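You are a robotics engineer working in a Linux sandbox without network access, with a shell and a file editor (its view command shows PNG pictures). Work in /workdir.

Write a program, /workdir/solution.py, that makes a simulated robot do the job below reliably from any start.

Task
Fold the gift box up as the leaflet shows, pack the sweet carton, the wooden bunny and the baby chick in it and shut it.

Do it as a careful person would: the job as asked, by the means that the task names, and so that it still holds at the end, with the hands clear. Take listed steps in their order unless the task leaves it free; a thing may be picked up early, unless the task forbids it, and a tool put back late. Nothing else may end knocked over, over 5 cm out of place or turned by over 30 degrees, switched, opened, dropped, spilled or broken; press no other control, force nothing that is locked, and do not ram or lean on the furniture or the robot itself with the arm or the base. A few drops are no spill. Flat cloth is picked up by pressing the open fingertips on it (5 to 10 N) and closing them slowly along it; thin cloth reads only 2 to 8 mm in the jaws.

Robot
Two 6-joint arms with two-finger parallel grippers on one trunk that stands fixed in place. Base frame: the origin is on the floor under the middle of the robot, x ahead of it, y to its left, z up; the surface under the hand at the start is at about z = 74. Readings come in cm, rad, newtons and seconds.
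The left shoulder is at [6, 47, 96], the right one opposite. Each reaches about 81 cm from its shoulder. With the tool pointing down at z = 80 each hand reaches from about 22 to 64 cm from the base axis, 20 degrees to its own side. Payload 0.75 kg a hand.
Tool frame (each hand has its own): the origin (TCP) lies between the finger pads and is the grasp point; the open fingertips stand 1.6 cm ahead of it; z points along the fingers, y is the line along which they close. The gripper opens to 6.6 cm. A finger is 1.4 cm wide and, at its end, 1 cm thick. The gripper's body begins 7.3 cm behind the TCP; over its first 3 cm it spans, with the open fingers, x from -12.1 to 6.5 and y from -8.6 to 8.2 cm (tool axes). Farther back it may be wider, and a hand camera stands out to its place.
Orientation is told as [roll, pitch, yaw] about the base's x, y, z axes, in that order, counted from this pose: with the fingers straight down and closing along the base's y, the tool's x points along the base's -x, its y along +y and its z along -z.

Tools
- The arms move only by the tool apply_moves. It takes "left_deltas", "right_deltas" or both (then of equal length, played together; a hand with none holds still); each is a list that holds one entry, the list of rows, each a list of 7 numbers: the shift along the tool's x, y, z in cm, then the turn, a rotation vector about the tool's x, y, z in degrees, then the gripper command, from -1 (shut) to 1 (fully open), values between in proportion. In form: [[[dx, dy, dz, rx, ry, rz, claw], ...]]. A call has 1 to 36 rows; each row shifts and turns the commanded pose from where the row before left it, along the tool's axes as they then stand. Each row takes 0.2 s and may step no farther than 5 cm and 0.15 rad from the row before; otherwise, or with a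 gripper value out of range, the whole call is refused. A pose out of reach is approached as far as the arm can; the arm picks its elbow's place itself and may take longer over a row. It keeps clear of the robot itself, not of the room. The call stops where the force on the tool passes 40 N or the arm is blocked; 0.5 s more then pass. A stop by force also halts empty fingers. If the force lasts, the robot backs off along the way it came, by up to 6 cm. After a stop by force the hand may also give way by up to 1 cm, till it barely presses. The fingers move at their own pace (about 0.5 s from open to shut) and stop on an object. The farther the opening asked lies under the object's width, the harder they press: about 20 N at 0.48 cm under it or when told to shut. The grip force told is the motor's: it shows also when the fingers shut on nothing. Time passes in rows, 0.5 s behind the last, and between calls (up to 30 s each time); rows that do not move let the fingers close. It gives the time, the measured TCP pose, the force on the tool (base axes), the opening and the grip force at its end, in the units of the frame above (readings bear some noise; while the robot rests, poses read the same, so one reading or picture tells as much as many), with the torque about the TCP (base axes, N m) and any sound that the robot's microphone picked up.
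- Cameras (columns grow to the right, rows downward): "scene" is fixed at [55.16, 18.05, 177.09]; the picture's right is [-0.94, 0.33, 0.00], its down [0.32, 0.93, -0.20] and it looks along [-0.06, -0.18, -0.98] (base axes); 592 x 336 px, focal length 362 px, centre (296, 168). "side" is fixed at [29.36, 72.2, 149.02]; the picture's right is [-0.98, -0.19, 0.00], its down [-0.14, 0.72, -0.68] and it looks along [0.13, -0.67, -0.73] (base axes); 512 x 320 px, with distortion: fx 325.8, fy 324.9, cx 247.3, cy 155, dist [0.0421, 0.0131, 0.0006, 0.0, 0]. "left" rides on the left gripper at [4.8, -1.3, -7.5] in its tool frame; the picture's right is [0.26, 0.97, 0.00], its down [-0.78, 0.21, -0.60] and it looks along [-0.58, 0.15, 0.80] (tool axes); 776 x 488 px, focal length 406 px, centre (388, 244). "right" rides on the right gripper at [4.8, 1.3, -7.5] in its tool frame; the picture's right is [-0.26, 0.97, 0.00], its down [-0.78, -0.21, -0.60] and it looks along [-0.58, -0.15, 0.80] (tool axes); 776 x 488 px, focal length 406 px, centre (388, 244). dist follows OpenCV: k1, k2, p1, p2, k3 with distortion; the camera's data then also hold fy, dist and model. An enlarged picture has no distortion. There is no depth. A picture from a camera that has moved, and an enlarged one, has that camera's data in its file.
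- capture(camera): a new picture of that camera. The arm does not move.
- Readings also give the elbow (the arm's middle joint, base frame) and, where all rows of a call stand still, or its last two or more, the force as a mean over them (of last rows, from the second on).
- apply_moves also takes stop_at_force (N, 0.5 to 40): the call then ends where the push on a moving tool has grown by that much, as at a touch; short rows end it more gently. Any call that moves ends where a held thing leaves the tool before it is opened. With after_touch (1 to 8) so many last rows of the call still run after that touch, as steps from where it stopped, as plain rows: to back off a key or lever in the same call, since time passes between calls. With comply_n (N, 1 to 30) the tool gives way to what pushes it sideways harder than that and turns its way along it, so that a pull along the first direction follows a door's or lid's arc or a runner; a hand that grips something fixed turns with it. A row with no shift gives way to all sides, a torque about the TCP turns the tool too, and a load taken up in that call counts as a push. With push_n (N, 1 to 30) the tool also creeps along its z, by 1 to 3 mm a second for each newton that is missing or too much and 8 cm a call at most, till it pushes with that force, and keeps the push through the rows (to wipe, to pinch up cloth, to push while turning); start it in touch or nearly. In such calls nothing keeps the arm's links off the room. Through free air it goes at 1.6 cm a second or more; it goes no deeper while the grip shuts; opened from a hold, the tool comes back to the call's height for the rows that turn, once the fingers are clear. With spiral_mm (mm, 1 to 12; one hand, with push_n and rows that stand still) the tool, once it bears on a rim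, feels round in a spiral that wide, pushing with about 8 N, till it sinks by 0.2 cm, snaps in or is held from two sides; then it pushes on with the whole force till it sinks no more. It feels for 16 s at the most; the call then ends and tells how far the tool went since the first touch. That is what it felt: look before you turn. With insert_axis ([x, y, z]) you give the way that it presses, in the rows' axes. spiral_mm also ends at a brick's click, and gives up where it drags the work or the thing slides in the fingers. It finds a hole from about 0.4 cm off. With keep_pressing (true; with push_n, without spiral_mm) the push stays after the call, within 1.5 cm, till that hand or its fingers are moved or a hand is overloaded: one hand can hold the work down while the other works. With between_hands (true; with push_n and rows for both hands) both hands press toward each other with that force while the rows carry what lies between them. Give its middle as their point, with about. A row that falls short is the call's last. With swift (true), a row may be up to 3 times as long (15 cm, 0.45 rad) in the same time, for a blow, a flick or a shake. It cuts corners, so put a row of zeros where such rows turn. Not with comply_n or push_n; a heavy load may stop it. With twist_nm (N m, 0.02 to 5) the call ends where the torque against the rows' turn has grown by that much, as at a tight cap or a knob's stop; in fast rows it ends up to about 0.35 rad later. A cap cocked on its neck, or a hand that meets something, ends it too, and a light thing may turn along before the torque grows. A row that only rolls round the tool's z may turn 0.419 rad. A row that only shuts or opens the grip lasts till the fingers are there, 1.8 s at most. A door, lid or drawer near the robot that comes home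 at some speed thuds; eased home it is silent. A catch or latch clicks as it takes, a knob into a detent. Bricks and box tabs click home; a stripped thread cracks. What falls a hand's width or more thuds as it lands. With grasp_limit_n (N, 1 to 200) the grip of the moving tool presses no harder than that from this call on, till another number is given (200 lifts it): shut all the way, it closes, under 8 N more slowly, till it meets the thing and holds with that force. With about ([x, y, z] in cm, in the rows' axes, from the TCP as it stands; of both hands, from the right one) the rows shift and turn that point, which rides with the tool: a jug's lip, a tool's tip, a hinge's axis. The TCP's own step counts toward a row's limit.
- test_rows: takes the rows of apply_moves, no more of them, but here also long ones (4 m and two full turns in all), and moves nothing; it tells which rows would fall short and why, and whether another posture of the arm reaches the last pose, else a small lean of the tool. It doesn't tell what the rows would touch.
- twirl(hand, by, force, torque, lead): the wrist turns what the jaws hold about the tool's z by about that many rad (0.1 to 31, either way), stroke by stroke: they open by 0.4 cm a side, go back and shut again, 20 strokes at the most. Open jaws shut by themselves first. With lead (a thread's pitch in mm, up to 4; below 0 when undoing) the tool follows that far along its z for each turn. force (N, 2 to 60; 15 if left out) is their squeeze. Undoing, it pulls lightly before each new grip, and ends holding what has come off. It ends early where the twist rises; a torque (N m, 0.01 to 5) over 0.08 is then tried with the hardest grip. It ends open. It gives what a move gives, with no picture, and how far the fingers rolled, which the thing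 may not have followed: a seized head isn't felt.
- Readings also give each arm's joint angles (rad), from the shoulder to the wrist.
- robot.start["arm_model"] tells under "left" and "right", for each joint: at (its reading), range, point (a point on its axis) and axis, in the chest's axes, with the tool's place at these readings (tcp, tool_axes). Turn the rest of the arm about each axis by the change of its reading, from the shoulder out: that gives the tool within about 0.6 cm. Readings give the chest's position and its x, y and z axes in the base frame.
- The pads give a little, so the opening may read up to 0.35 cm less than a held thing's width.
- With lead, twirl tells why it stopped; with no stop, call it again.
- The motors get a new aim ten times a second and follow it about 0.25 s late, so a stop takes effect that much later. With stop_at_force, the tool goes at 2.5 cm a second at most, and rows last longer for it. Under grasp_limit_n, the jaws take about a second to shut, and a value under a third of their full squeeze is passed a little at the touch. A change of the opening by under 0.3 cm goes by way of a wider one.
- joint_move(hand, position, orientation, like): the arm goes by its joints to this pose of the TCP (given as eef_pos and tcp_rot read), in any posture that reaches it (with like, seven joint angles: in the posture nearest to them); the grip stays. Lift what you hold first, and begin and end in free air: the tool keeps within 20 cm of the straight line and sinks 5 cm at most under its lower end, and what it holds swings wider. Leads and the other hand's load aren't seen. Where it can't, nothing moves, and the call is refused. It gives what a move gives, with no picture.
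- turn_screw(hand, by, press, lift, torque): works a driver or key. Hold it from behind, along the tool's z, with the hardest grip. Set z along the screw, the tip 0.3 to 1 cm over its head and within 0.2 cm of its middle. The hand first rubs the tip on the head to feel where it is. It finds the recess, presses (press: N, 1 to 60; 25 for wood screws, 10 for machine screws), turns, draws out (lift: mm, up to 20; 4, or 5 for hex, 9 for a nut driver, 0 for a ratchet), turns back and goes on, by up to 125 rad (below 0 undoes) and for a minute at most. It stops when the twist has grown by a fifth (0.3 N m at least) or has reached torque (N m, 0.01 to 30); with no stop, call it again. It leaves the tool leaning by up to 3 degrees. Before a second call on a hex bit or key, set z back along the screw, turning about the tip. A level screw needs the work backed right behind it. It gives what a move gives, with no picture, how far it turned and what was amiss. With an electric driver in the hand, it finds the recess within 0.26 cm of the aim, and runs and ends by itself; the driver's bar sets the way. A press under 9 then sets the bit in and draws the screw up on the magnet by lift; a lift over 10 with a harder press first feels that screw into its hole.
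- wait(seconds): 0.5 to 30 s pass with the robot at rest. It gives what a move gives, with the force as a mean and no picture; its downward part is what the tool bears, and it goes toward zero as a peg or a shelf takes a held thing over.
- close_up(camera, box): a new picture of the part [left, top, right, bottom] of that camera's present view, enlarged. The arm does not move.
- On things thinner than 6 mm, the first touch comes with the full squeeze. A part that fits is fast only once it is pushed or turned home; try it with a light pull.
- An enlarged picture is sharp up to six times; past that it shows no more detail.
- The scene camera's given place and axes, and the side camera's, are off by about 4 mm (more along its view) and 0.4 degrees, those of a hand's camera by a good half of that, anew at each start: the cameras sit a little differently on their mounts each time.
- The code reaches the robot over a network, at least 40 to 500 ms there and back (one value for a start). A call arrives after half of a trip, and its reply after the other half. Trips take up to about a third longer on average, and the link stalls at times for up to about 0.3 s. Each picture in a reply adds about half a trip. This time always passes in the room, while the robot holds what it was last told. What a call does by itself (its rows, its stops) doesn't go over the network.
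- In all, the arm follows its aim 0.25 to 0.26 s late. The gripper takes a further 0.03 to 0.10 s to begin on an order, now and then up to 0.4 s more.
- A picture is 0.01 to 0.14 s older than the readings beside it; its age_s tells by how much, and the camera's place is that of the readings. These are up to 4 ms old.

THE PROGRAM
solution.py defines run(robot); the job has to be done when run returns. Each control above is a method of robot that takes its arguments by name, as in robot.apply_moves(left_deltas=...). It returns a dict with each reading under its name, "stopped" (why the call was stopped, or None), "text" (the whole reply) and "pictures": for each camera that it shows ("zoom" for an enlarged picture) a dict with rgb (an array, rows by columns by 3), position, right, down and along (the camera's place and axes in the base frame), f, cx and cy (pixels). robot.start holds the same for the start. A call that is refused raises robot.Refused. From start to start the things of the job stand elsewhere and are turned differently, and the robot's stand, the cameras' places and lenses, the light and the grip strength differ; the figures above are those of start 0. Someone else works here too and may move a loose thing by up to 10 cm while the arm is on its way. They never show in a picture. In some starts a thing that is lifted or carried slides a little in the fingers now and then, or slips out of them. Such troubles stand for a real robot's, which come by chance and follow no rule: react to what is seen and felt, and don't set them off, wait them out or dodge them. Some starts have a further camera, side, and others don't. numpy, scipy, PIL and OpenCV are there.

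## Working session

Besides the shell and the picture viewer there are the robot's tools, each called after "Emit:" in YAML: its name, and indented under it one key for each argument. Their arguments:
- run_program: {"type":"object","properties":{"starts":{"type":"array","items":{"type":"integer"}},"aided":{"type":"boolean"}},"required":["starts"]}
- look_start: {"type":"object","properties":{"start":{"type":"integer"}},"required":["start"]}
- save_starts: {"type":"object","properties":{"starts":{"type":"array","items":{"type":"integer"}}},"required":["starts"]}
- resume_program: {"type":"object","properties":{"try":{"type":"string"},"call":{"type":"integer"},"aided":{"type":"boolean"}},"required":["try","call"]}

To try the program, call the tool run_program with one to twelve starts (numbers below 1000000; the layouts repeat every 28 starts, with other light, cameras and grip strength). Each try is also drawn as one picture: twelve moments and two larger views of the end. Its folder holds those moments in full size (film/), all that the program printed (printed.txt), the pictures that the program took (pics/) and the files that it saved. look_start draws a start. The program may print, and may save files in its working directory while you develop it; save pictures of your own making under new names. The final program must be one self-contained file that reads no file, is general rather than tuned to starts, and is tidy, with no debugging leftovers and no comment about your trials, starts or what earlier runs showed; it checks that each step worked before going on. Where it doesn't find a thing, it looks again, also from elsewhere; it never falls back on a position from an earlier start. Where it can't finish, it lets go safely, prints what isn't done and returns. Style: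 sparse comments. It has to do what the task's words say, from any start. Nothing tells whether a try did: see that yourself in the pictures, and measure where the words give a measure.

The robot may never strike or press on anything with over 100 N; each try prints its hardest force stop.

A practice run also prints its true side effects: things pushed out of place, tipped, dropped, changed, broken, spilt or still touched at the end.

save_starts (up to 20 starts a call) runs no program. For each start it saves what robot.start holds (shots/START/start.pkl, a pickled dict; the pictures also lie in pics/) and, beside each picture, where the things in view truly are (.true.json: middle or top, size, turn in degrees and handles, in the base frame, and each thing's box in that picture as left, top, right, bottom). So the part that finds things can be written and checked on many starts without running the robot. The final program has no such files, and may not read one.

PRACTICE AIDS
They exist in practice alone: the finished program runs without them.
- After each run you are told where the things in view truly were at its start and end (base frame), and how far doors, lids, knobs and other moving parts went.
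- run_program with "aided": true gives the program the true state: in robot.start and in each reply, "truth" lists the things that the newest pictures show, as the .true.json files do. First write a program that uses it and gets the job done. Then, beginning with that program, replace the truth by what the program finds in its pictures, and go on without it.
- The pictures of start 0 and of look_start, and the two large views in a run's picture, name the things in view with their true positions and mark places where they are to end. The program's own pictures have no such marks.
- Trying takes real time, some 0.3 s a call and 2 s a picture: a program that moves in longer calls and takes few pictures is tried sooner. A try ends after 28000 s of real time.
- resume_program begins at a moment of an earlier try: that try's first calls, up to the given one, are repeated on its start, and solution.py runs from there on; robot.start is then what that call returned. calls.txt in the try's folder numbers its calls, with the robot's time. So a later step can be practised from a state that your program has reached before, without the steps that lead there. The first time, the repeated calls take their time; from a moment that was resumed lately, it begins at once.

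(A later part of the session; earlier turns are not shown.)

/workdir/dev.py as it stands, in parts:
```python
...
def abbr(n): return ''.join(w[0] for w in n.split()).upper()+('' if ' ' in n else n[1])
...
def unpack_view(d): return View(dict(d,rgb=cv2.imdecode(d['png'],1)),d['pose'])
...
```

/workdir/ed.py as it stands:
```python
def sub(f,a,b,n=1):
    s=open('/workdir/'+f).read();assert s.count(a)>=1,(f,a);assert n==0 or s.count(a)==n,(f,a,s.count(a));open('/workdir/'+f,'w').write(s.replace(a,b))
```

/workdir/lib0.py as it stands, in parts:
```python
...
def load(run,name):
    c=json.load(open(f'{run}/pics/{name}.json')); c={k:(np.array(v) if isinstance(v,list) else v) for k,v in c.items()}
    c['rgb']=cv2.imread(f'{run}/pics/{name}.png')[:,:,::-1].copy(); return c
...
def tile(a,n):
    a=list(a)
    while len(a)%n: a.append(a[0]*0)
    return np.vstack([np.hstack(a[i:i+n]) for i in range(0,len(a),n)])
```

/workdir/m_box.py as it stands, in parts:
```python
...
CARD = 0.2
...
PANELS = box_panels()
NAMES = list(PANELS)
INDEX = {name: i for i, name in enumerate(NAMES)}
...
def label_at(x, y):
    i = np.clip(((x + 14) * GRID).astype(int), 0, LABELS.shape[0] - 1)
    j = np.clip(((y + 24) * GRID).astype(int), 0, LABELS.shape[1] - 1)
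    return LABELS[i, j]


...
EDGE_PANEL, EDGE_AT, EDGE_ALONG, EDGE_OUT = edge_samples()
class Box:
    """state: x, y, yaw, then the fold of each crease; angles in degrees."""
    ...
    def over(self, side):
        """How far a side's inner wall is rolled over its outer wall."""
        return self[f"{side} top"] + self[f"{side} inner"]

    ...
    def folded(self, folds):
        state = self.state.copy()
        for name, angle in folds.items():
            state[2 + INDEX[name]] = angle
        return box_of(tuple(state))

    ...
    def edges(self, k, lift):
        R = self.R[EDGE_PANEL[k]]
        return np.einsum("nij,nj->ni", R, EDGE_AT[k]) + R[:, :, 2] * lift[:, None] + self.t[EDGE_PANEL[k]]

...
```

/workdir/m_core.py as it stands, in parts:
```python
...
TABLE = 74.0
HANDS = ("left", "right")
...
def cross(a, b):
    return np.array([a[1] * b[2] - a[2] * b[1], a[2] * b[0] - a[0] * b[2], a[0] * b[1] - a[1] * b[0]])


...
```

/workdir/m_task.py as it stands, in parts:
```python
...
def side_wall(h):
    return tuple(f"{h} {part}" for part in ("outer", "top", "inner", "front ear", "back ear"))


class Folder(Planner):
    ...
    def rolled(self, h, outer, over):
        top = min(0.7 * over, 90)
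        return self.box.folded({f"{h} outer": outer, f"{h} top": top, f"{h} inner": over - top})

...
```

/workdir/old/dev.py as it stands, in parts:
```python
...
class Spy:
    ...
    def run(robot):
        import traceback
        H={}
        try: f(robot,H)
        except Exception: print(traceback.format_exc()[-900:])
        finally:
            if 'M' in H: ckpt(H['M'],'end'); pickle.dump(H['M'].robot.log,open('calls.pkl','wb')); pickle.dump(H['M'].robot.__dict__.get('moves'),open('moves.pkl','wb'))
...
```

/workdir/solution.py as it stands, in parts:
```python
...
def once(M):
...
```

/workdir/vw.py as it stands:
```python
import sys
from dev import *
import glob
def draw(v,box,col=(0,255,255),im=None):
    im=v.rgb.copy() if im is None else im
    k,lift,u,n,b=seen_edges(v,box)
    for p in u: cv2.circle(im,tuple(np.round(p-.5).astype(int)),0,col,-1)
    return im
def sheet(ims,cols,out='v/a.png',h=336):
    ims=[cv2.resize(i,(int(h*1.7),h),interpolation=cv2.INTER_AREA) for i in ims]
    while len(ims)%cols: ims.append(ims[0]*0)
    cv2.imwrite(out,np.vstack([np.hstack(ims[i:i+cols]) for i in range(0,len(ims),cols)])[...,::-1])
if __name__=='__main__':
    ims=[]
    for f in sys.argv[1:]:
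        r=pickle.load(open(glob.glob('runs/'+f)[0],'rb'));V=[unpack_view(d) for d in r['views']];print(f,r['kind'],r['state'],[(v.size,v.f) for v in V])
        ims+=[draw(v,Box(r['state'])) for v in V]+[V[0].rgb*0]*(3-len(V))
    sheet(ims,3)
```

View /workdir/v/a.png

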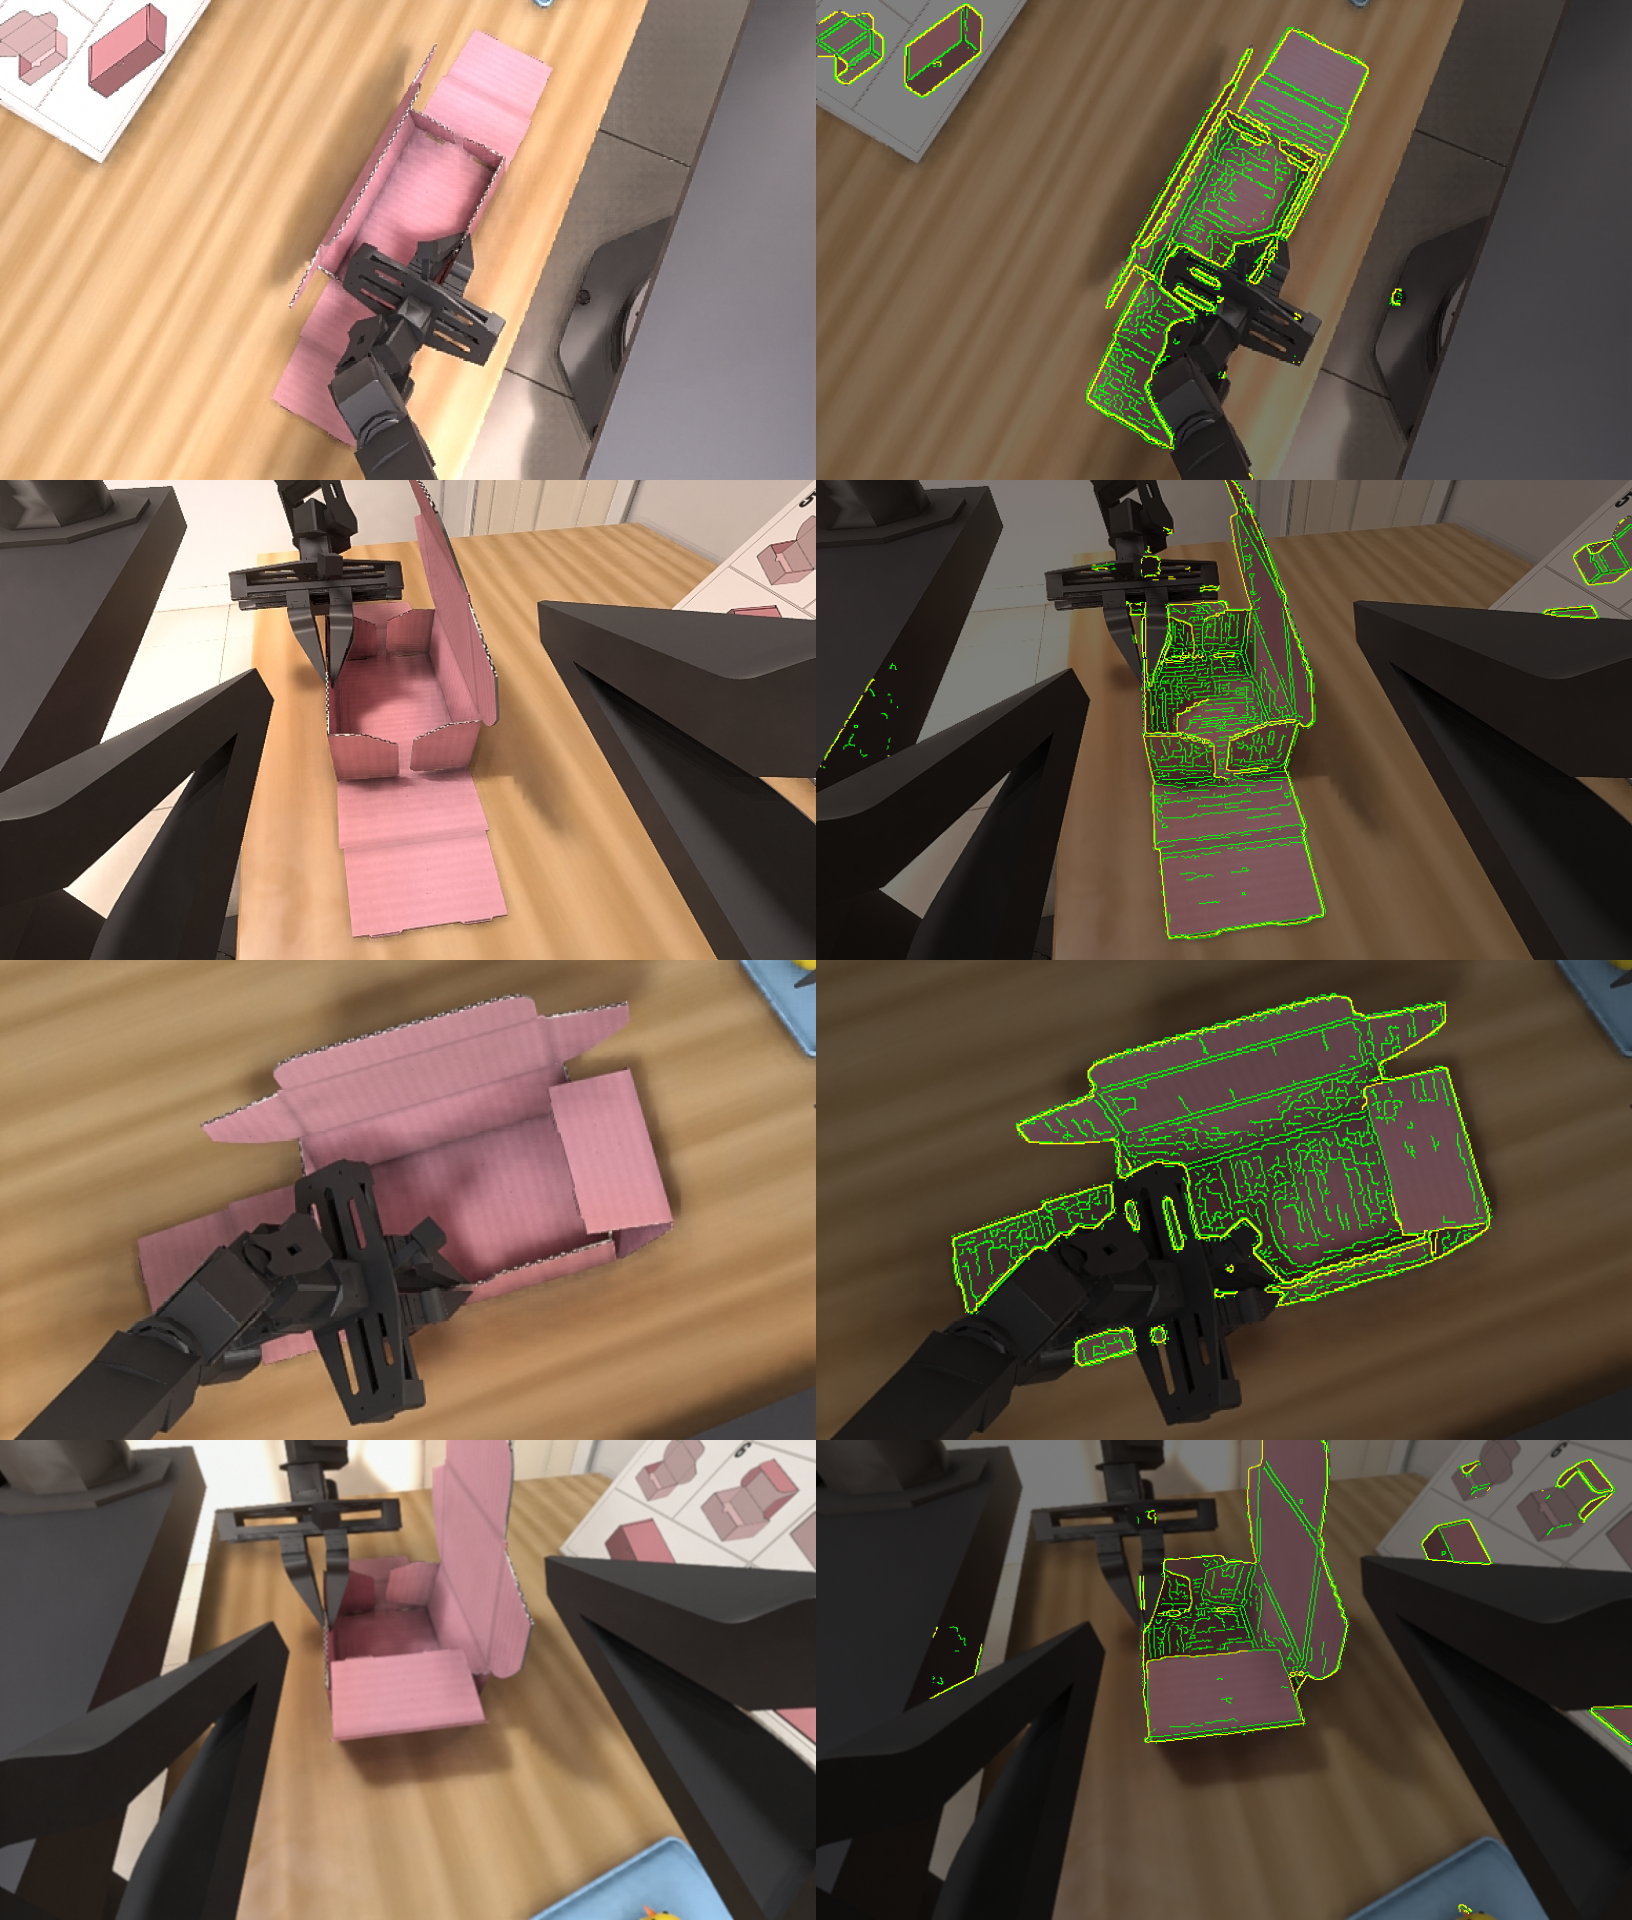

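```bash
cd /workdir && cp m_box.py m_vision.py m_cal.py m_job.py m_task.py dev.py old/ && cat > m_track.py <<'E'
from m_vision import *

# ---------------------------------------------------------------- following the box as it is folded
PARENTS = [INDEX.get(parent, -1) for parent, *_ in PANELS.values()]
HINGES = np.array([(*at, 0) for _, at, _, _ in PANELS.values()], np.float32)
SPINS = np.array([np.cross(np.eye(3), axis) for _, _, axis, _ in PANELS.values()], np.float32)
SLANTS = 8


def marks():
    """The edge points that are looked for: every other one along the cuts and creases. Gives their indices and which lie on cuts."""
    beyond = label_at(*(EDGE_AT + 0.08 * EDGE_OUT).T[:2])
    parent = np.r_[PARENTS, -2]
    crease, cut = (beyond == parent[EDGE_PANEL]) & (beyond >= 0), (beyond < 0) | (beyond != parent[EDGE_PANEL]) & (parent[beyond] != EDGE_PANEL)
    k = np.flatnonzero(crease | cut)[::2]
    return k, cut[k]


MARKS, ON_CUT = marks()
MARK_PANEL = EDGE_PANEL[MARKS]


def borne_by(names):
    moving = [name in names for name in NAMES]
    for i in range(1, len(NAMES)):
        moving[i] |= moving[PARENTS[i]]
    return np.array(moving)


class Shapes:
    """Many states of the box at once."""

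    def __init__(self, states):
        states = np.atleast_2d(states).astype(np.float32)
        angles = np.radians(states[:, 2:, None, None])
        self.R = np.eye(3, dtype=np.float32) + np.sin(angles) * SPINS + (1 - np.cos(angles)) * (SPINS @ SPINS)
        self.t = np.zeros((len(states), len(NAMES), 3), np.float32)
        self.t[:, 0, :2], self.t[:, 0, 2] = states[:, :2], TABLE + CARD / 2
        for i, k in list(enumerate(PARENTS))[1:]:
            self.R[:, i] = self.R[:, k] @ self.R[:, i]
            self.t[:, i] = self.t[:, k] + (self.R[:, k] - self.R[:, i]) @ HINGES[i]

    def marks(self, k):
        """Where these marks lie, and the way that their edges run."""
        at, along = (np.float32(column[MARKS[k]]) for column in (EDGE_AT, EDGE_ALONG))
        x, y = self.R[..., 0][:, MARK_PANEL[k]], self.R[..., 1][:, MARK_PANEL[k]]
        return self.t[:, MARK_PANEL[k]] + x * at[:, :1] + y * at[:, 1:2], x * along[:, :1] + y * along[:, 1:2]

    def hides(self, panels, eye, P):
        rays = (P - eye).transpose(0, 2, 1)
        before = 1 - 0.4 / np.sqrt((rays ** 2).sum(1))
        hidden = np.zeros((len(self.R), P.shape[1]), bool)
        for i in np.flatnonzero(panels):
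            back = self.R[:, i].transpose(0, 2, 1)
            o, d = back @ (eye - self.t[:, i])[..., None], back @ rays
            s = np.clip(-o[:, 2] / (d[:, 2] + 1e-9), 0, 1)
            hidden |= (s > 0) & (s < before) & (label_at(o[:, 0] + s * d[:, 0], o[:, 1] + s * d[:, 1]) == i)
        return hidden


class Evidence:
    """How much a picture speaks for an edge of the box at each pixel and slant."""

    def __init__(self, view):
        self.eye, self.axes, self.f, self.centre = (np.float32(v) for v in (view.p, view.R, view.f, view.centre))
        self.shift = np.zeros(2, np.float32)
        gx, gy = (np.array([cv2.Sobel(m, cv2.CV_32F, *d, scale=1 / 8) for m in (view.light, view.lr + view.lb)]) for d in ((1, 0), (0, 1)))
        xx, xy, yy = (cv2.GaussianBlur((a * b).sum(0), (0, 0), 1) for a, b in ((gx, gx), (gx, gy), (gy, gy)))
        strength = np.sqrt((gx * gx + gy * gy).sum(0))
        at = np.argwhere(strength > LO)
        i, j = at.T
        across = np.arctan2(2 * xy[i, j], xx[i, j] - yy[i, j]) / 2
        step = np.array([np.sin(across), np.cos(across)])
        crest = strength[i, j] >= np.maximum(*(map_coordinates(strength, at.T + s * step, order=1) for s in (-1, 1)))
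        i, j, across = i[crest], j[crest], across[crest]
        weight = np.minimum((strength[i, j] - LO) / (HI - LO), 1)
        self.edges = np.zeros((SLANTS, *strength.shape), np.float32)
        for n, layer in enumerate(self.edges):
            layer[i, j] = weight * np.clip(1.5 - np.abs((across / np.pi * SLANTS - n) % SLANTS - SLANTS / 2), 0, 1)
            layer[:] = np.minimum(cv2.GaussianBlur(layer, (0, 0), SIG) * SIG * 2.5, 1)
        dark = ((view.smooth.max(2) < 110) & (np.ptp(view.smooth, axis=2) < 24)).astype(np.uint8)
        dark = cv2.dilate(cv2.morphologyEx(dark, cv2.MORPH_OPEN, np.ones((5, 5))), np.ones((7, 7)), borderValue=1)
        self.clear = np.float32(1 - dark)
        self.stray = np.clip(cv2.distanceTransform(np.uint8(view.pink == 0), cv2.DIST_L2, 3) / 4 - 0.6, 0, 1)

    def project(self, P, along):
        """The pixels of edge points and how their edges run there, in pixels a cm."""
        (x, y, z), (dx, dy, dz) = (np.moveaxis(v @ self.axes, -1, 0) for v in (P - self.eye, along))
        z = np.maximum(z, 1)
        x, y, (u, v) = x / z, y / z, self.centre + self.shift
        return u + self.f * x, v + self.f * y, self.f * (dx - x * dz) / z, self.f * (dy - y * dz) / z

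    def read(self, u, v, du, dv):
        """The edges' strength there, how far off the pink it is, and whether the place is in sight."""
        i, j = np.clip(v.astype(int), 0, len(self.clear) - 1), np.clip(u.astype(int), 0, len(self.clear[0]) - 1)
        return self.edges[np.rint(np.arctan2(dv, du) / np.pi * SLANTS).astype(int) % SLANTS, i, j], self.stray[i, j], self.clear[i, j]

    def worth(self, k, u, v, du, dv):
        edge, stray, clear = self.read(u, v, du, dv)
        return (np.where(ON_CUT[k], edge - BIAS, 0.6 * (edge - 0.2)) - STRAY * stray) * clear * np.minimum(np.hypot(du, dv) / 8, 1)

    def seen(self, shape, panels=True):
        """The marks on these panels that none of them hides."""
        k = np.flatnonzero(np.broadcast_to(panels, len(NAMES))[MARK_PANEL])
        return k[~shape.hides(np.broadcast_to(panels, len(NAMES)), self.eye, shape.marks(k)[0])[0]]

    def support(self, shape, shapes, moving):
        """The evidence for each of the shapes, which differ from shape in the moving panels."""
        k = np.flatnonzero(moving[MARK_PANEL])
        P, along = shapes.marks(k)
        total = (self.worth(k, *self.project(P, along)) * ~shapes.hides(moving | True, self.eye, P)).sum(1)
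        k = self.seen(shape, ~moving)
        P, along = shape.marks(k)
        worth = self.worth(k, *self.project(P, along))[0]
        return total + ~shapes.hides(moving, self.eye, P[:, worth != 0]) @ worth[worth != 0]


LO, HI, SIG, BIAS, STRAY = 0.015, 0.045, 2.0, 0.35, 0.6


def grid(*axes):
    return np.stack(np.meshgrid(*axes), -1).reshape(-1, len(axes))


def find_place(sights, state, reach, swing):
    """Searches the box's place, its folds being as they are."""
    steps = grid(*[np.arange(-reach, reach + 0.1, 0.4)] * 2)
    best = (-np.inf,)
    seen = [sight.seen(Shapes(state)) for sight in sights]
    for yaw in np.arange(-swing, swing + 0.1, 2):
        shape, score = Shapes(state + yaw * np.eye(len(state))[2]), -0.5 * np.hypot(*steps.T) - 0.15 * abs(yaw)
        for sight, k in zip(sights, seen):
            P, along = shape.marks(k)
            score += sight.worth(k, *sight.project(P + np.float32(np.c_[steps, 0 * steps[:, 0]])[:, None], along)).sum(1)
        best = max(best, (score.max(), *steps[score.argmax()], yaw))
    return np.r_[state[:3] + best[1:], state[3:]]


def find_folds(sights, state, guess, names, folds, doubt):
    """The best of these folds for the named creases. Leaving the guess costs evidence, the less the more it is in doubt."""
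    columns = [2 + INDEX[name] for name in names]
    states = np.tile(state, (len(folds) + 1, 1))
    states[1:, columns] = folds
    shape, shapes, moving = Shapes(state), Shapes(states), borne_by(names)
    score = sum(sight.support(shape, shapes, moving) for sight in sights)
    score -= np.log1p(((states - guess) / doubt)[:, columns] ** 2).sum(1)
    score -= 5 * np.maximum(TABLE - 0.2 - shapes.marks(np.flatnonzero(moving[MARK_PANEL]))[0][..., 2].min(1), 0)
    return states[score.argmax()]


def fit_edges(sights, state, guess, doubt, reaches):
    """Draws the box's edges onto those in the pictures, by all its figures at once."""
    n = len(state)
    for reach in reaches:
        shape, nudged = Shapes(state), Shapes(state + 0.05 * np.eye(n + 1, n, -1))
        stiffness = np.r_[1 / (doubt ** 2 + (state - guess) ** 2), np.repeat([4] + [0.1] * (len(sights) - 1), 2)]
        A, b = np.diag(stiffness), -stiffness * np.r_[state - guess, np.ravel([sight.shift for sight in sights])]
        for m, sight in enumerate(sights):
            k = sight.seen(shape)
            u, v, du, dv = sight.project(*nudged.marks(k))
            length, t = np.hypot(du[0], dv[0]) + 1e-6, np.arange(-8, 9)[:, None]
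            nu, nv = -dv[0] / length, du[0] / length
            edge, stray, clear = sight.read(u[0] + t * nu, v[0] + t * nv, du[0], dv[0])
            edge = edge * clear * (1 - stray)
            top = (edge * np.exp(-0.5 * (t / reach) ** 2)).argmax(0)
            near = edge ** 4 * (np.abs(t - t[top, 0]) <= 3) + 1e-9
            miss = (near * t).sum(0) / near.sum(0)
            weight = edge[top, np.arange(len(k))] * clear[8] * np.where(ON_CUT[k], 1, 0.5) * np.minimum(length / 8, 1) / (1 + (miss / reach * 2) ** 2) ** 2 / 3
            J = np.zeros((len(b), len(k)))
            J[:n], J[n + 2 * m:n + 2 * m + 2] = ((u[1:] - u[0]) * nu + (v[1:] - v[0]) * nv) / 0.05, (nu, nv)
            A, b = A + (J * weight) @ J.T, b + J @ (weight * miss)
        step = np.linalg.solve(A, b)
        state = state + step[:n]
        for sight, shift in zip(sights, step[n:].reshape(-1, 2)):
            sight.shift += shift
    return state


def fit_share(sights, state):
    """The share of the cut edges in sight that is found in the pictures."""
    shape, found, count = Shapes(state), 0, 1e-6
    for sight in sights:
        k = sight.seen(shape)
        edge, stray, clear = sight.read(*sight.project(*shape.marks(k[ON_CUT[k]])))
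        found, count = found + (edge * (1 - stray) * clear).sum(), count + clear.sum()
    return found / max(count, 30)


def crease_groups(state, worked):
    """The creases that are searched together and the folds to try: all of them for creases that were worked on, else near ones."""
    def span(name, lo, hi, step, near, now=None):
        now = state[2 + INDEX[name]] if now is None else now
        angles = now + step * np.arange(-200 // step, 200 // step)
        return angles[(angles >= lo) & (angles <= hi) & ((np.abs(angles - now) <= near) | (name in worked))]

    back, lid = state[2 + INDEX["back"]], state[2 + INDEX["lid"]]
    if "back" in worked or "lid" not in worked:
        folds = grid(span("back", -2, 110, 4, 28), span("back", -2, 190, 1.5, 45, back + lid))
        folds[:, 1] -= folds[:, 0]
        yield ["back", "lid"], folds[np.abs(folds[:, 1] - lid) < 13]
    if "tuck" in worked:
        yield ["lid", "tuck"], grid(span("lid", -15, 110, 3, 6), span("tuck", -20, 130, 6, 30))
    for name in ["front", "tuck"] + [f"{h} {part}" for h in HANDS for part in ("front ear", "back ear", "wing")]:
        yield [name], span(name, -40, 130, 4, 40)[:, None]
    for h in HANDS:
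        outer, top, inner = state[2 + INDEX[f"{h} outer"]:][:3]
        folds = grid(span(f"{h} outer", -2, 94, 4, 16), span(f"{h} inner", -4, 184, 6, 18, top + inner))
        tops = np.interp(folds[:, 1], (35, 60, 90, 180), (0, 15, 45, 90))
        yield [f"{h} {part}" for part in ("outer", "top", "inner")], np.c_[folds[:, 0], tops, folds[:, 1] - tops]


def track(sights, box, folds, reach=2.4, swing=8):
    """The box as the pictures show it, and the share of its edges that is found. folds holds the likely new folds; None: any may have changed."""
    worked = NAMES if folds is None else folds
    state = guess = box.folded(folds or {}).state
    doubt = np.array([1, 1, 3] + [12 if name in worked else 3 for name in NAMES[1:]], float)
    state = find_place(sights, state, reach, swing)
    state = fit_edges(sights, state, state, doubt / 4 + np.r_[1, 1, 3, np.zeros(16)], (5, 3))
    for round in range(3):
        before = state
        for names, angles in crease_groups(state, worked if round == 0 else ()):
            state = find_folds(sights, state, guess, names, angles, doubt)
        state = fit_edges(sights, state, guess, doubt, (5, 3, 2.5))
        if np.abs(state - before).max() < 8:
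            break
    return Box(state), fit_share(sights, state)
E
cat > tv.py <<'E'
from vw import *
import m_track as T
from multiprocessing import Pool
I=pickle.load(open('idx.pkl','rb'))
def figs(s):
    b=Box(s);return np.r_[s[:3],b['front'],b['back'],b['back']+b['lid'],b['tuck'],[v for h in HANDS for v in(b[h+' front ear'],b[h+' back ear'],b[h+' wing'],b[h+' outer'],b.over(h))]]
FN='x y yaw Fr Ba Tot Tu LFE LBE LW LO LV RFE RBE RW RO RV'.split()
TOL=np.array([.25,.25,1.5,4,4,4,6]+[7,7,7,4,7]*2)
def one(i,none=False):
    o=I[i];r=pickle.load(open(o[0],'rb'));t=time.process_time()
    V=[unpack_view(d) for d in r['views']];S=[T.Evidence(v) for v in V];t1=time.process_time()
    b,q=T.track(S,Box(r['prior']),None if none else r['folds'])
    return i,b.state,q,t1-t,time.process_time()-t1,[s.shift for s in S]
def onen(i): return one(i,True)
if __name__=='__main__':
    step=int(sys.argv[1]);ids=[i for i,o in enumerate(I) if o[1]=='look']
    ids=sorted(set(ids[::step]+[i for i in ids if '074' in I[i][0]]))
    with Pool(2) as p: R=p.map(onen if 'none' in sys.argv else one,ids,4)
    pickle.dump(R,open('tv.pkl','wb'))
    E=np.array([figs(r[1])-figs(I[r[0]][4]) for r in R])
    print(len(R),'cpu',np.mean([r[3] for r in R]),np.mean([r[4] for r in R]),'q',np.percentile([r[2] for r in R],[0,5,50]).round(2).tolist())
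    print('med ',*['%s %.2f'%a for a in zip(FN,np.median(E,0))]);print('p90 ',*['%s %.2f'%a for a in zip(FN,np.percentile(np.abs(E),90,0))])
    print('shift',np.percentile([np.hypot(*r[5][0]) for r in R],[50,95]),np.percentile([np.hypot(*r[5][1]) for r in R],[50,95]))
    bad=[(r,e) for r,e in zip(R,E) if (np.abs(e)>TOL).any()];print('bad',len(bad))
    for r,e in sorted(bad,key=lambda a:-np.abs(a[1]/TOL).max())[:int(os.environ.get('N',25))]:
        o=I[r[0]];print(r[0],o[0][5:-4].replace('start','').replace('/look',''),','.join(abbr(n) for n in o[2] or []) if o[2] is not None else None,'q%.2f'%r[2],'TILT'*(o[7]>2),*['%s %.1f/%.1f'%(n,a+b,a) for n,a,b,t in zip(FN,figs(o[4]),e,TOL) if abs(b)>t])
E
time python tv.py 8
```

```text
112 cpu 0.219960079892857 0.2673021515446427 q [0.7, 0.72, 0.87]
med  x 0.01 y -0.01 yaw 0.11 Fr 0.85 Ba 0.63 Tot -0.02 Tu -0.19 LFE 0.00 LBE -0.05 LW -0.07 LO 0.69 LV -0.37 RFE 0.17 RBE 0.25 RW 0.13 RO 0.28 RV -0.02
p90  x 0.11 y 0.09 yaw 0.73 Fr 1.64 Ba 1.10 Tot 0.59 Tu 1.61 LFE 1.17 LBE 1.00 LW 0.83 LO 1.24 LV 1.41 RFE 2.05 RBE 1.58 RW 0.97 RO 1.22 RV 5.82
shift [0.1 0.3] [1.  3.1]
bad 10
966 074_33_0419 LO,LT,LI q0.81  LV 93.3/40.4
187 066_22_0360 RO,RT,RI q0.86  Tu 52.0/12.5
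985 074_33_0612 Li,Tu q0.75  Tu 96.9/86.4 RW 94.2/140.0
63 066_18_0383 RO,RT,RI q0.89  Tu 39.1/7.0 RO 51.0/57.6 RV 89.3/100.9
649 068_24_0295  q0.86  Fr 90.6/83.8
617 068_21_0138  q0.89  RV 9.6/0.0
958 074_33_0345 RO,RT,RI q0.77  RV 170.5/179.3
983 074_33_0582 Tu q0.70  LFE 98.3/89.5
308 067_21_0195  q0.89  RV 8.5/0.0
711 068_3_0451  q0.73  Ba 87.3/83.0
real	0m29.274s
user	0m52.723s
sys	0m2.900s
```

```bash
cd /workdir && cat > tw.py <<'E'
from tv import *
def show(v,box,im,col):
    e=T.Evidence(v);sh=T.Shapes(box.state);k=e.seen(sh);u,w,_,_=e.project(*sh.marks(k))
    for a,b in zip(u[0],w[0]): cv2.circle(im,(int(a*2),int(b*2)),2,col,-1)
ims=[]
for a in sys.argv[1:]:
    i=int(a.rstrip('n'));r=pickle.load(open(I[i][0],'rb'));s=one(i,a[-1]=='n')[1];print(i,r['prior'],s,r['state'],sep='\n')
    for d in r['views'][:2]:
        v=unpack_view(d);im=cv2.resize(v.rgb,None,fx=2,fy=2);show(v,Box(r['state']),im,(0,200,0));show(v,Box(s),im,(0,0,255))
        uv=v.project(Box(s).edges(np.arange(len(EDGE_AT)),np.zeros(len(EDGE_AT))))*2
        lo=np.maximum(uv.min(0)-30,0);hi=np.minimum(uv.max(0)+30,v.size*2);c=(lo+hi)/2;h=max((hi-lo)/[1.7,1]);M=np.array([[1,0,h*.85-c[0]],[0,1,h/2-c[1]]])
        ims.append(cv2.warpAffine(im,M,(int(h*1.7),int(h))))
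sheet(ims,2,h=420)
E
python tw.py 966 187 985 63
```

```text
966
[38.2  2.3  8.1 89.7 85.5  7.  -0.9 87.9 86.8  0.5 45.4  1.3 41.6 89.5 89.4  0.  89.5 87.5 91.8]
[38.3  2.2  9.  90.4 86.3  6.  -0.8 87.6 86.1  0.9 49.2 46.5 46.9 90.7 89.  -0.2 89.2 86.8 91.2]
[38.2  2.3  9.1 89.5 85.4  7.  -0.9 87.9 86.8  0.5 49.3  1.3 39.1 89.5 89.4  0.  89.5 87.5 91.8]
187
[41.8 10.5 -4.8 89.4 80.6 13.1 12.5 87.8 86.7  1.2  0.4  0.3 -0.  87.1 87.5 -0.1 51.7 27.9 80.8]
[41.8 10.4 -4.8 90.8 81.3 12.7 52.  87.1 86.3  2.   0.5  0.5  0.2 87.2 87.5 -0.2 52.3 20.  87.7]
[41.8 10.4 -4.8 89.4 80.6 14.1 12.5 87.8 86.6  1.2  0.3  0.3 -0.  87.1 87.8 -0.1 51.7 28.1 80.8]
985
[37.   0.8 10.1 88.7 89.6 74.8 99.9 89.5 89.5 92.5 89.5 88.  91.3 89.5 89.5 98.1 89.5 87.3 92. ]
[36.5 -0.5  8.4 89.7 90.4 89.8 96.9 90.9 90.1 92.5 89.4 88.  91.3 89.3 86.  94.2 90.3 85.  88.2]
[ 36.4  -0.4   8.1  88.7  89.3  93.   86.4  89.5  89.5  92.4  89.5  88.   91.3  89.5  89.5 140.   89.5  87.3  92. ]
63
[42.1  9.3 -6.3 89.4 80.5  8.5  7.  86.3 86.3  0.   0.9  0.1  0.4 86.8 86.9 -5.6 63.5 28.8 78.5]
[42.5  9.7 -6.  91.2 90.1  6.6 39.1 85.9 86.6  0.   0.8  0.   0.3 86.5 86.9 -5.5 51.  79.2 10. ]
[42.5  9.8 -5.3 89.6 88.7  8.7  7.  86.2 86.3  0.   0.7  0.1  0.4 87.  87.8 -5.6 57.6 64.7 36.2]
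```

View /workdir/v/a.png

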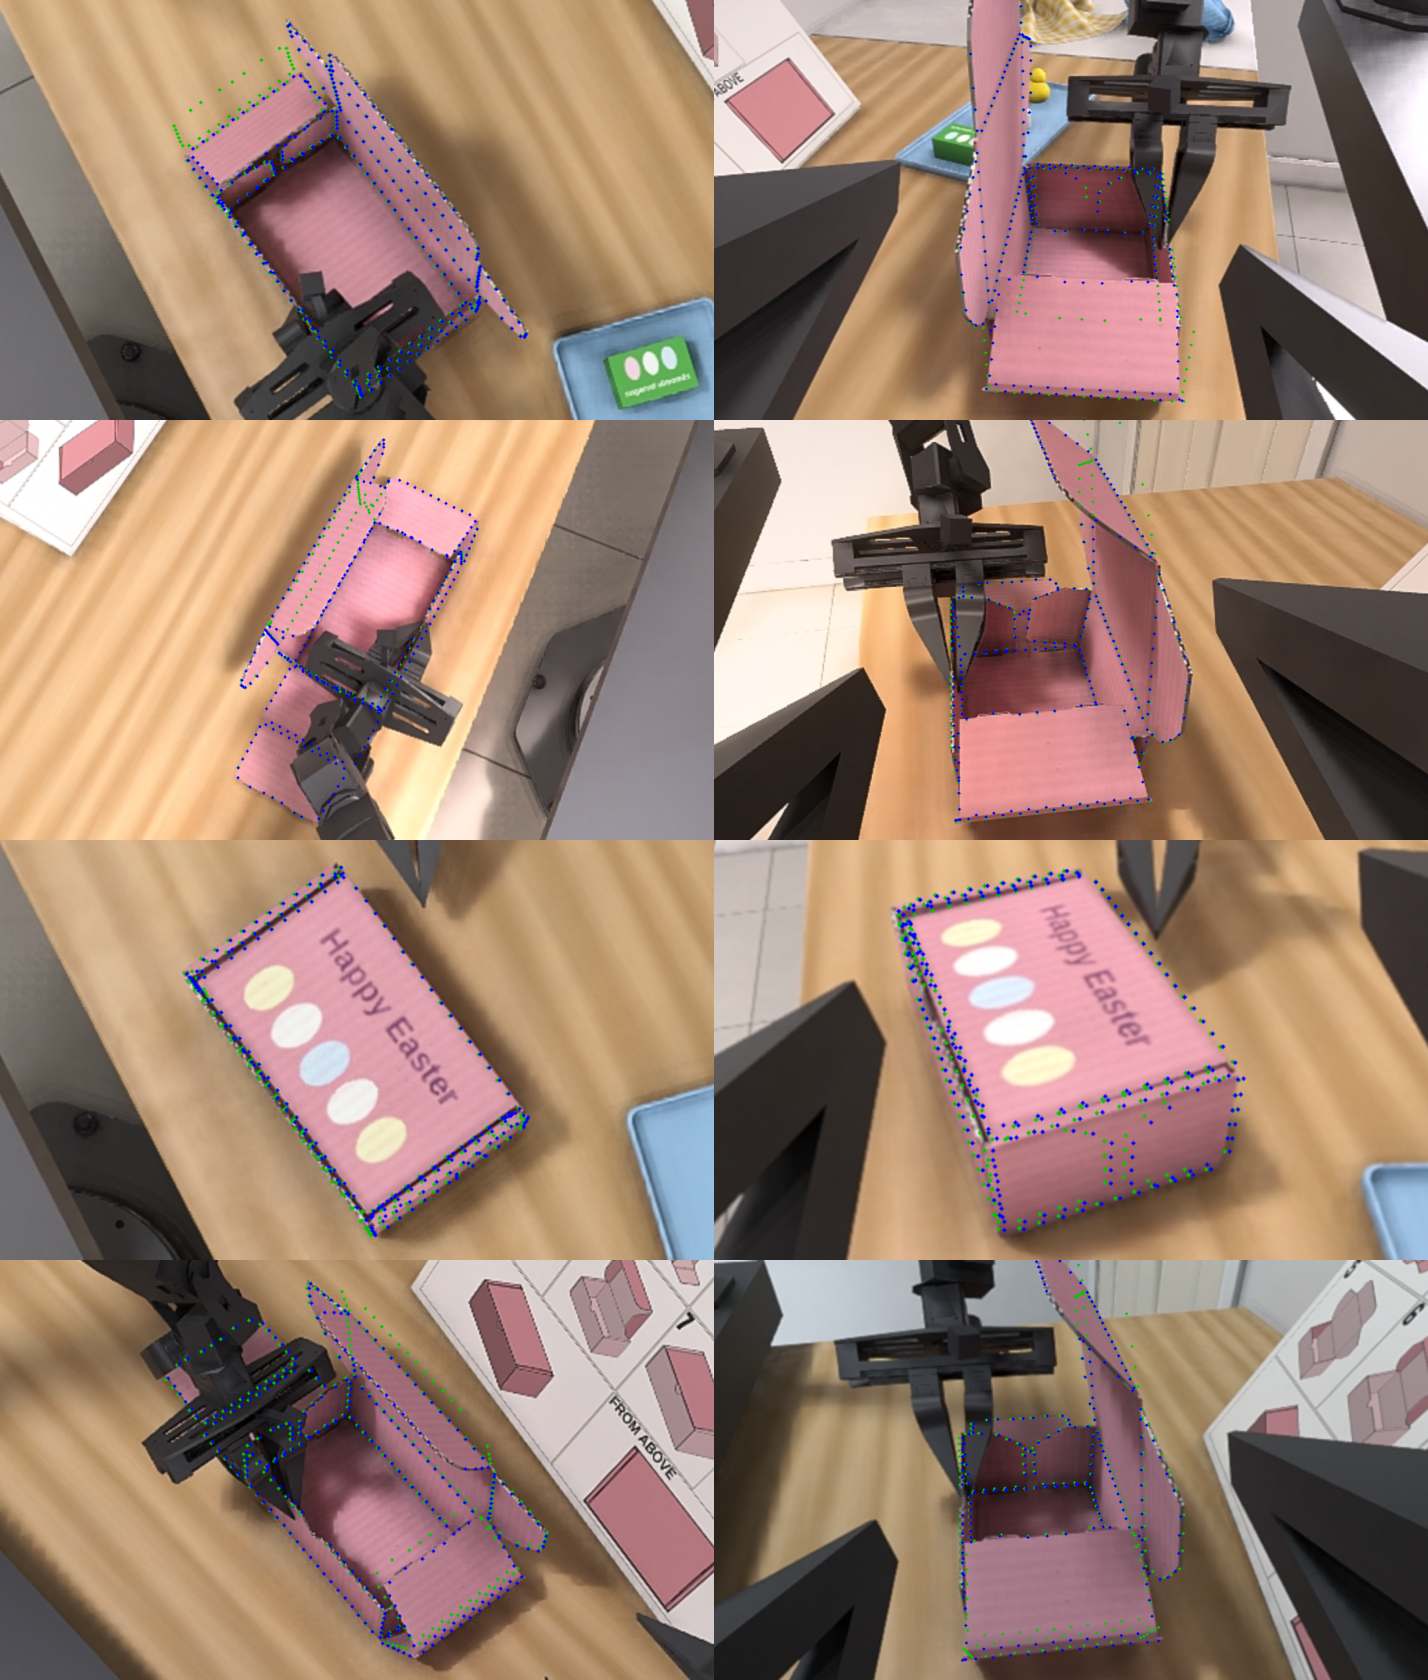

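```bash
cd /workdir && python - <<'E'
from ed import sub
sub('m_track.py','before = 1 - 0.4 /','before = 1 - 0.12 /')
sub('tv.py',"    print(len(R),'cpu'","""    for r,e in zip(R,E):
        st=dict(zip(NAMES[1:],I[r[0]][5]))
        for j,ns in enumerate([['front'],['back'],['back','lid'],['tuck']]+[[h+' '+p for p in ps] for h in HANDS for ps in(['front ear'],['back ear'],['wing'],['outer'],['top','inner'])]):
            if not all(st[n] for n in ns): e[3+j]=0
    print(len(R),'cpu'""")
E
time python tv.py 2; time N=20 python tv.py 6 none
```

```text
381 cpu 0.234294584855643 0.28301763835170635 q [0.36, 0.8, 0.88]
med  x -0.00 y -0.00 yaw 0.09 Fr 0.74 Ba 0.50 Tot 0.00 Tu 0.00 LFE 0.00 LBE 0.00 LW 0.00 LO 0.52 LV 0.00 RFE 0.07 RBE 0.23 RW 0.00 RO 0.24 RV 0.00
p90  x 0.11 y 0.09 yaw 0.75 Fr 1.57 Ba 1.20 Tot 0.49 Tu 0.20 LFE 0.88 LBE 0.83 LW 0.62 LO 1.14 LV 0.83 RFE 1.33 RBE 1.17 RW 0.71 RO 1.00 RV 1.21
shift [0.1 0.3] [1. 3.]
bad 13
439 067_50_0206  q0.36 TILT x 43.9/46.7 yaw -9.8/0.2 Fr 101.4/52.9 Ba 102.1/84.0 Tot 118.6/91.3
557 068_13_0408  q0.76  RV 57.4/107.8
298 067_21_0135  q0.68 TILT x 34.3/34.6 Fr 27.4/0.0 LFE 11.4/-0.0 RFE 20.1/0.0
985 074_33_0612 Li,Tu q0.83  Tu 96.9/86.4 RW 93.6/140.0
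868 068_47_0109  q0.65 TILT Fr 25.4/0.1 RFE 8.9/0.0
613 068_21_0117 Ba,Li q0.86  Ba 104.4/120.2 Tot 104.7/124.2 RW 0.9/-17.3
445 067_50_0247 Fr q0.76  Fr 107.4/93.9 RFE 2.0/-23.8
649 068_24_0295  q0.85  Fr 90.6/83.8
958 074_33_0345 RO,RT,RI q0.82  RO 84.7/89.5 RV 172.1/179.3
926 068_50_0200 Fr q0.86  LFE 8.1/0.1
714 068_3_0479  q0.72  Ba 87.1/82.6
711 068_3_0451  q0.73  Ba 87.3/83.0
520 068_0_0459  q0.83  x 39.5/39.2
143 cpu 0.2352879816783216 0.6847537373706293 q [0.38, 0.74, 0.87]
med  x -0.00 y -0.00 yaw 0.07 Fr 0.82 Ba 0.55 Tot 0.00 Tu 0.00 LFE 0.00 LBE 0.00 LW 0.00 LO 1.01 LV 0.00 RFE 0.22 RBE 0.23 RW 0.00 RO 0.06 RV 0.00
p90  x 0.13 y 0.09 yaw 0.76 Fr 1.72 Ba 1.42 Tot 0.68 Tu 0.39 LFE 2.47 LBE 1.66 LW 0.78 LO 2.73 LV 2.54 RFE 6.30 RBE 7.36 RW 1.05 RO 2.08 RV 3.40
shift [0.1 0.3] [1.1 3.2]
bad 30
838 068_4_0243 LFE q0.91  LFE -1.7/89.4
439 067_50_0206  q0.38 TILT x 44.0/46.7 yaw -9.5/0.2 Fr 101.7/52.9 Ba 101.1/84.0 Tot 118.8/91.3 LFE -9.2/0.1
165 066_22_0147 Fr q0.89  Fr 80.4/53.4
985 074_33_0612 Li,Tu q0.77  LFE 79.2/89.5 LBE 79.1/89.5 LO 93.6/89.5 LV 165.5/179.3 RW 93.4/140.0
613 068_21_0117 Ba,Li q0.86  Ba 104.6/120.2 Tot 134.0/124.2
982 074_33_0571  q0.73  LFE 97.6/89.5 RBE 105.2/89.5
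968 074_33_0454 LO,LT,LI q0.79  LFE 104.8/89.5 LV 165.7/180.2 RBE 80.8/89.5
970 074_33_0478  q0.72  RFE 103.6/89.5
963 074_33_0380 LT,LI q0.86  RBE 75.7/89.4
966 074_33_0419 LO,LT,LI q0.81  RBE 76.5/89.4
983 074_33_0582 Tu q0.73  LFE 102.1/89.5 RBE 98.2/89.5
976 074_33_0532  q0.76  RFE 77.7/89.5
965 074_33_0404 LO,LT,LI q0.85  RBE 78.3/89.4
977 074_33_0541 LW q0.77  RFE 80.4/89.5 RBE 99.6/89.5
661 068_24_0412 RO,RT,RI q0.79  RBE 97.6/88.4
967 074_33_0437 LO,LT,LI q0.82  RFE 96.6/89.5 RBE 80.2/89.4
149 066_21_0081 Ba,Li q0.94  RO -4.3/0.0 RV 9.0/-0.0
958 074_33_0345 RO,RT,RI q0.80  RV 170.6/179.3
895 068_47_0345 RO,RT,RI q0.90  RFE 93.8/86.8 RBE 96.4/87.8
980 074_33_0560 RW q0.79  LFE 81.1/89.5
real	1m42.192s
user	3m8.011s
sys	0m11.199s

real	1m8.251s
user	2m9.587s
sys	0m3.350s
```

```bash
cd /workdir && python tw.py 838n 165n 649 711
```

```text
838
[40.  10.4 -1.9 90.2 77.1  7.2 -0.5 -1.2 85.9  0.8  0.2 -0.   0.  -1.2 -1.1 -0.   0.2 -0.6  0.5]
[40.1 10.4 -2.4 88.3 78.3  5.5 -1.  -1.7 85.3  0.3  2.6 -2.5 -2.   2.1 -0.1  0.3  0.1 -0.9  1.8]
[40.1 10.5 -1.9 89.9 77.1  7.2 -0.5 89.4 85.8  0.8  0.1 -0.   0.  -1.2 -1.1 -0.   0.1 -0.5  0.5]
165
[44.4 11.  -4.8  4.  76.4  0.2  0.2 -0.  -1.3  0.9  0.1 -0.  -0.   0.8 -1.3  0.   0.1 -0.4  0.3]
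[45.4 10.7 -8.4 80.4 75.1  0.8 -0.2 -0.7 -1.   0.8  1.9 -2.1 -1.2  3.5 -1.2  1.2  0.6 -0.5  1.2]
[45.4 10.7 -7.8 53.4 75.6  0.3  0.2 -0.  -1.2  0.9  0.1 -0.  -0.   0.8 -1.2  0.   0.3 -0.3  0.3]
649
[37.5 12.  -4.  84.3 85.   8.3  1.1 -0.9 -1.2  0.   0.  -0.4  0.4 -0.9 -1.2  1.  -0.1 -0.8  0.9]
[37.6 12.5 -3.4 90.6 83.8  6.9  1.   1.6 -1.4 -0.1  0.9 -0.8 -0.  -0.6 -0.6  1.3  1.2 -0.9  0.8]
[37.6 12.6 -3.5 83.8 82.9  8.   1.  -0.9 -1.2  0.   0.  -0.   0.5 -0.9 -1.2  1.   0.1 -0.8  0.8]
711
[ 42.    7.2 -10.1  85.1  85.9   7.3   0.8  91.6  85.6   0.4   0.   -0.3   0.4  88.2  86.8   0.7  44.4  32.2  72.1]
[ 41.8   7.1 -10.5  89.   87.3   2.2  -0.1  91.7  85.   -2.5   0.3   0.    0.7  88.2  86.8   1.4  45.1  32.1  72.4]
[ 41.7   7.1 -11.1  90.5  83.    7.2   0.8  91.6  85.5   0.4   0.2  -0.3   0.4  88.2  86.8   0.7  44.4  32.2  71.8]
```

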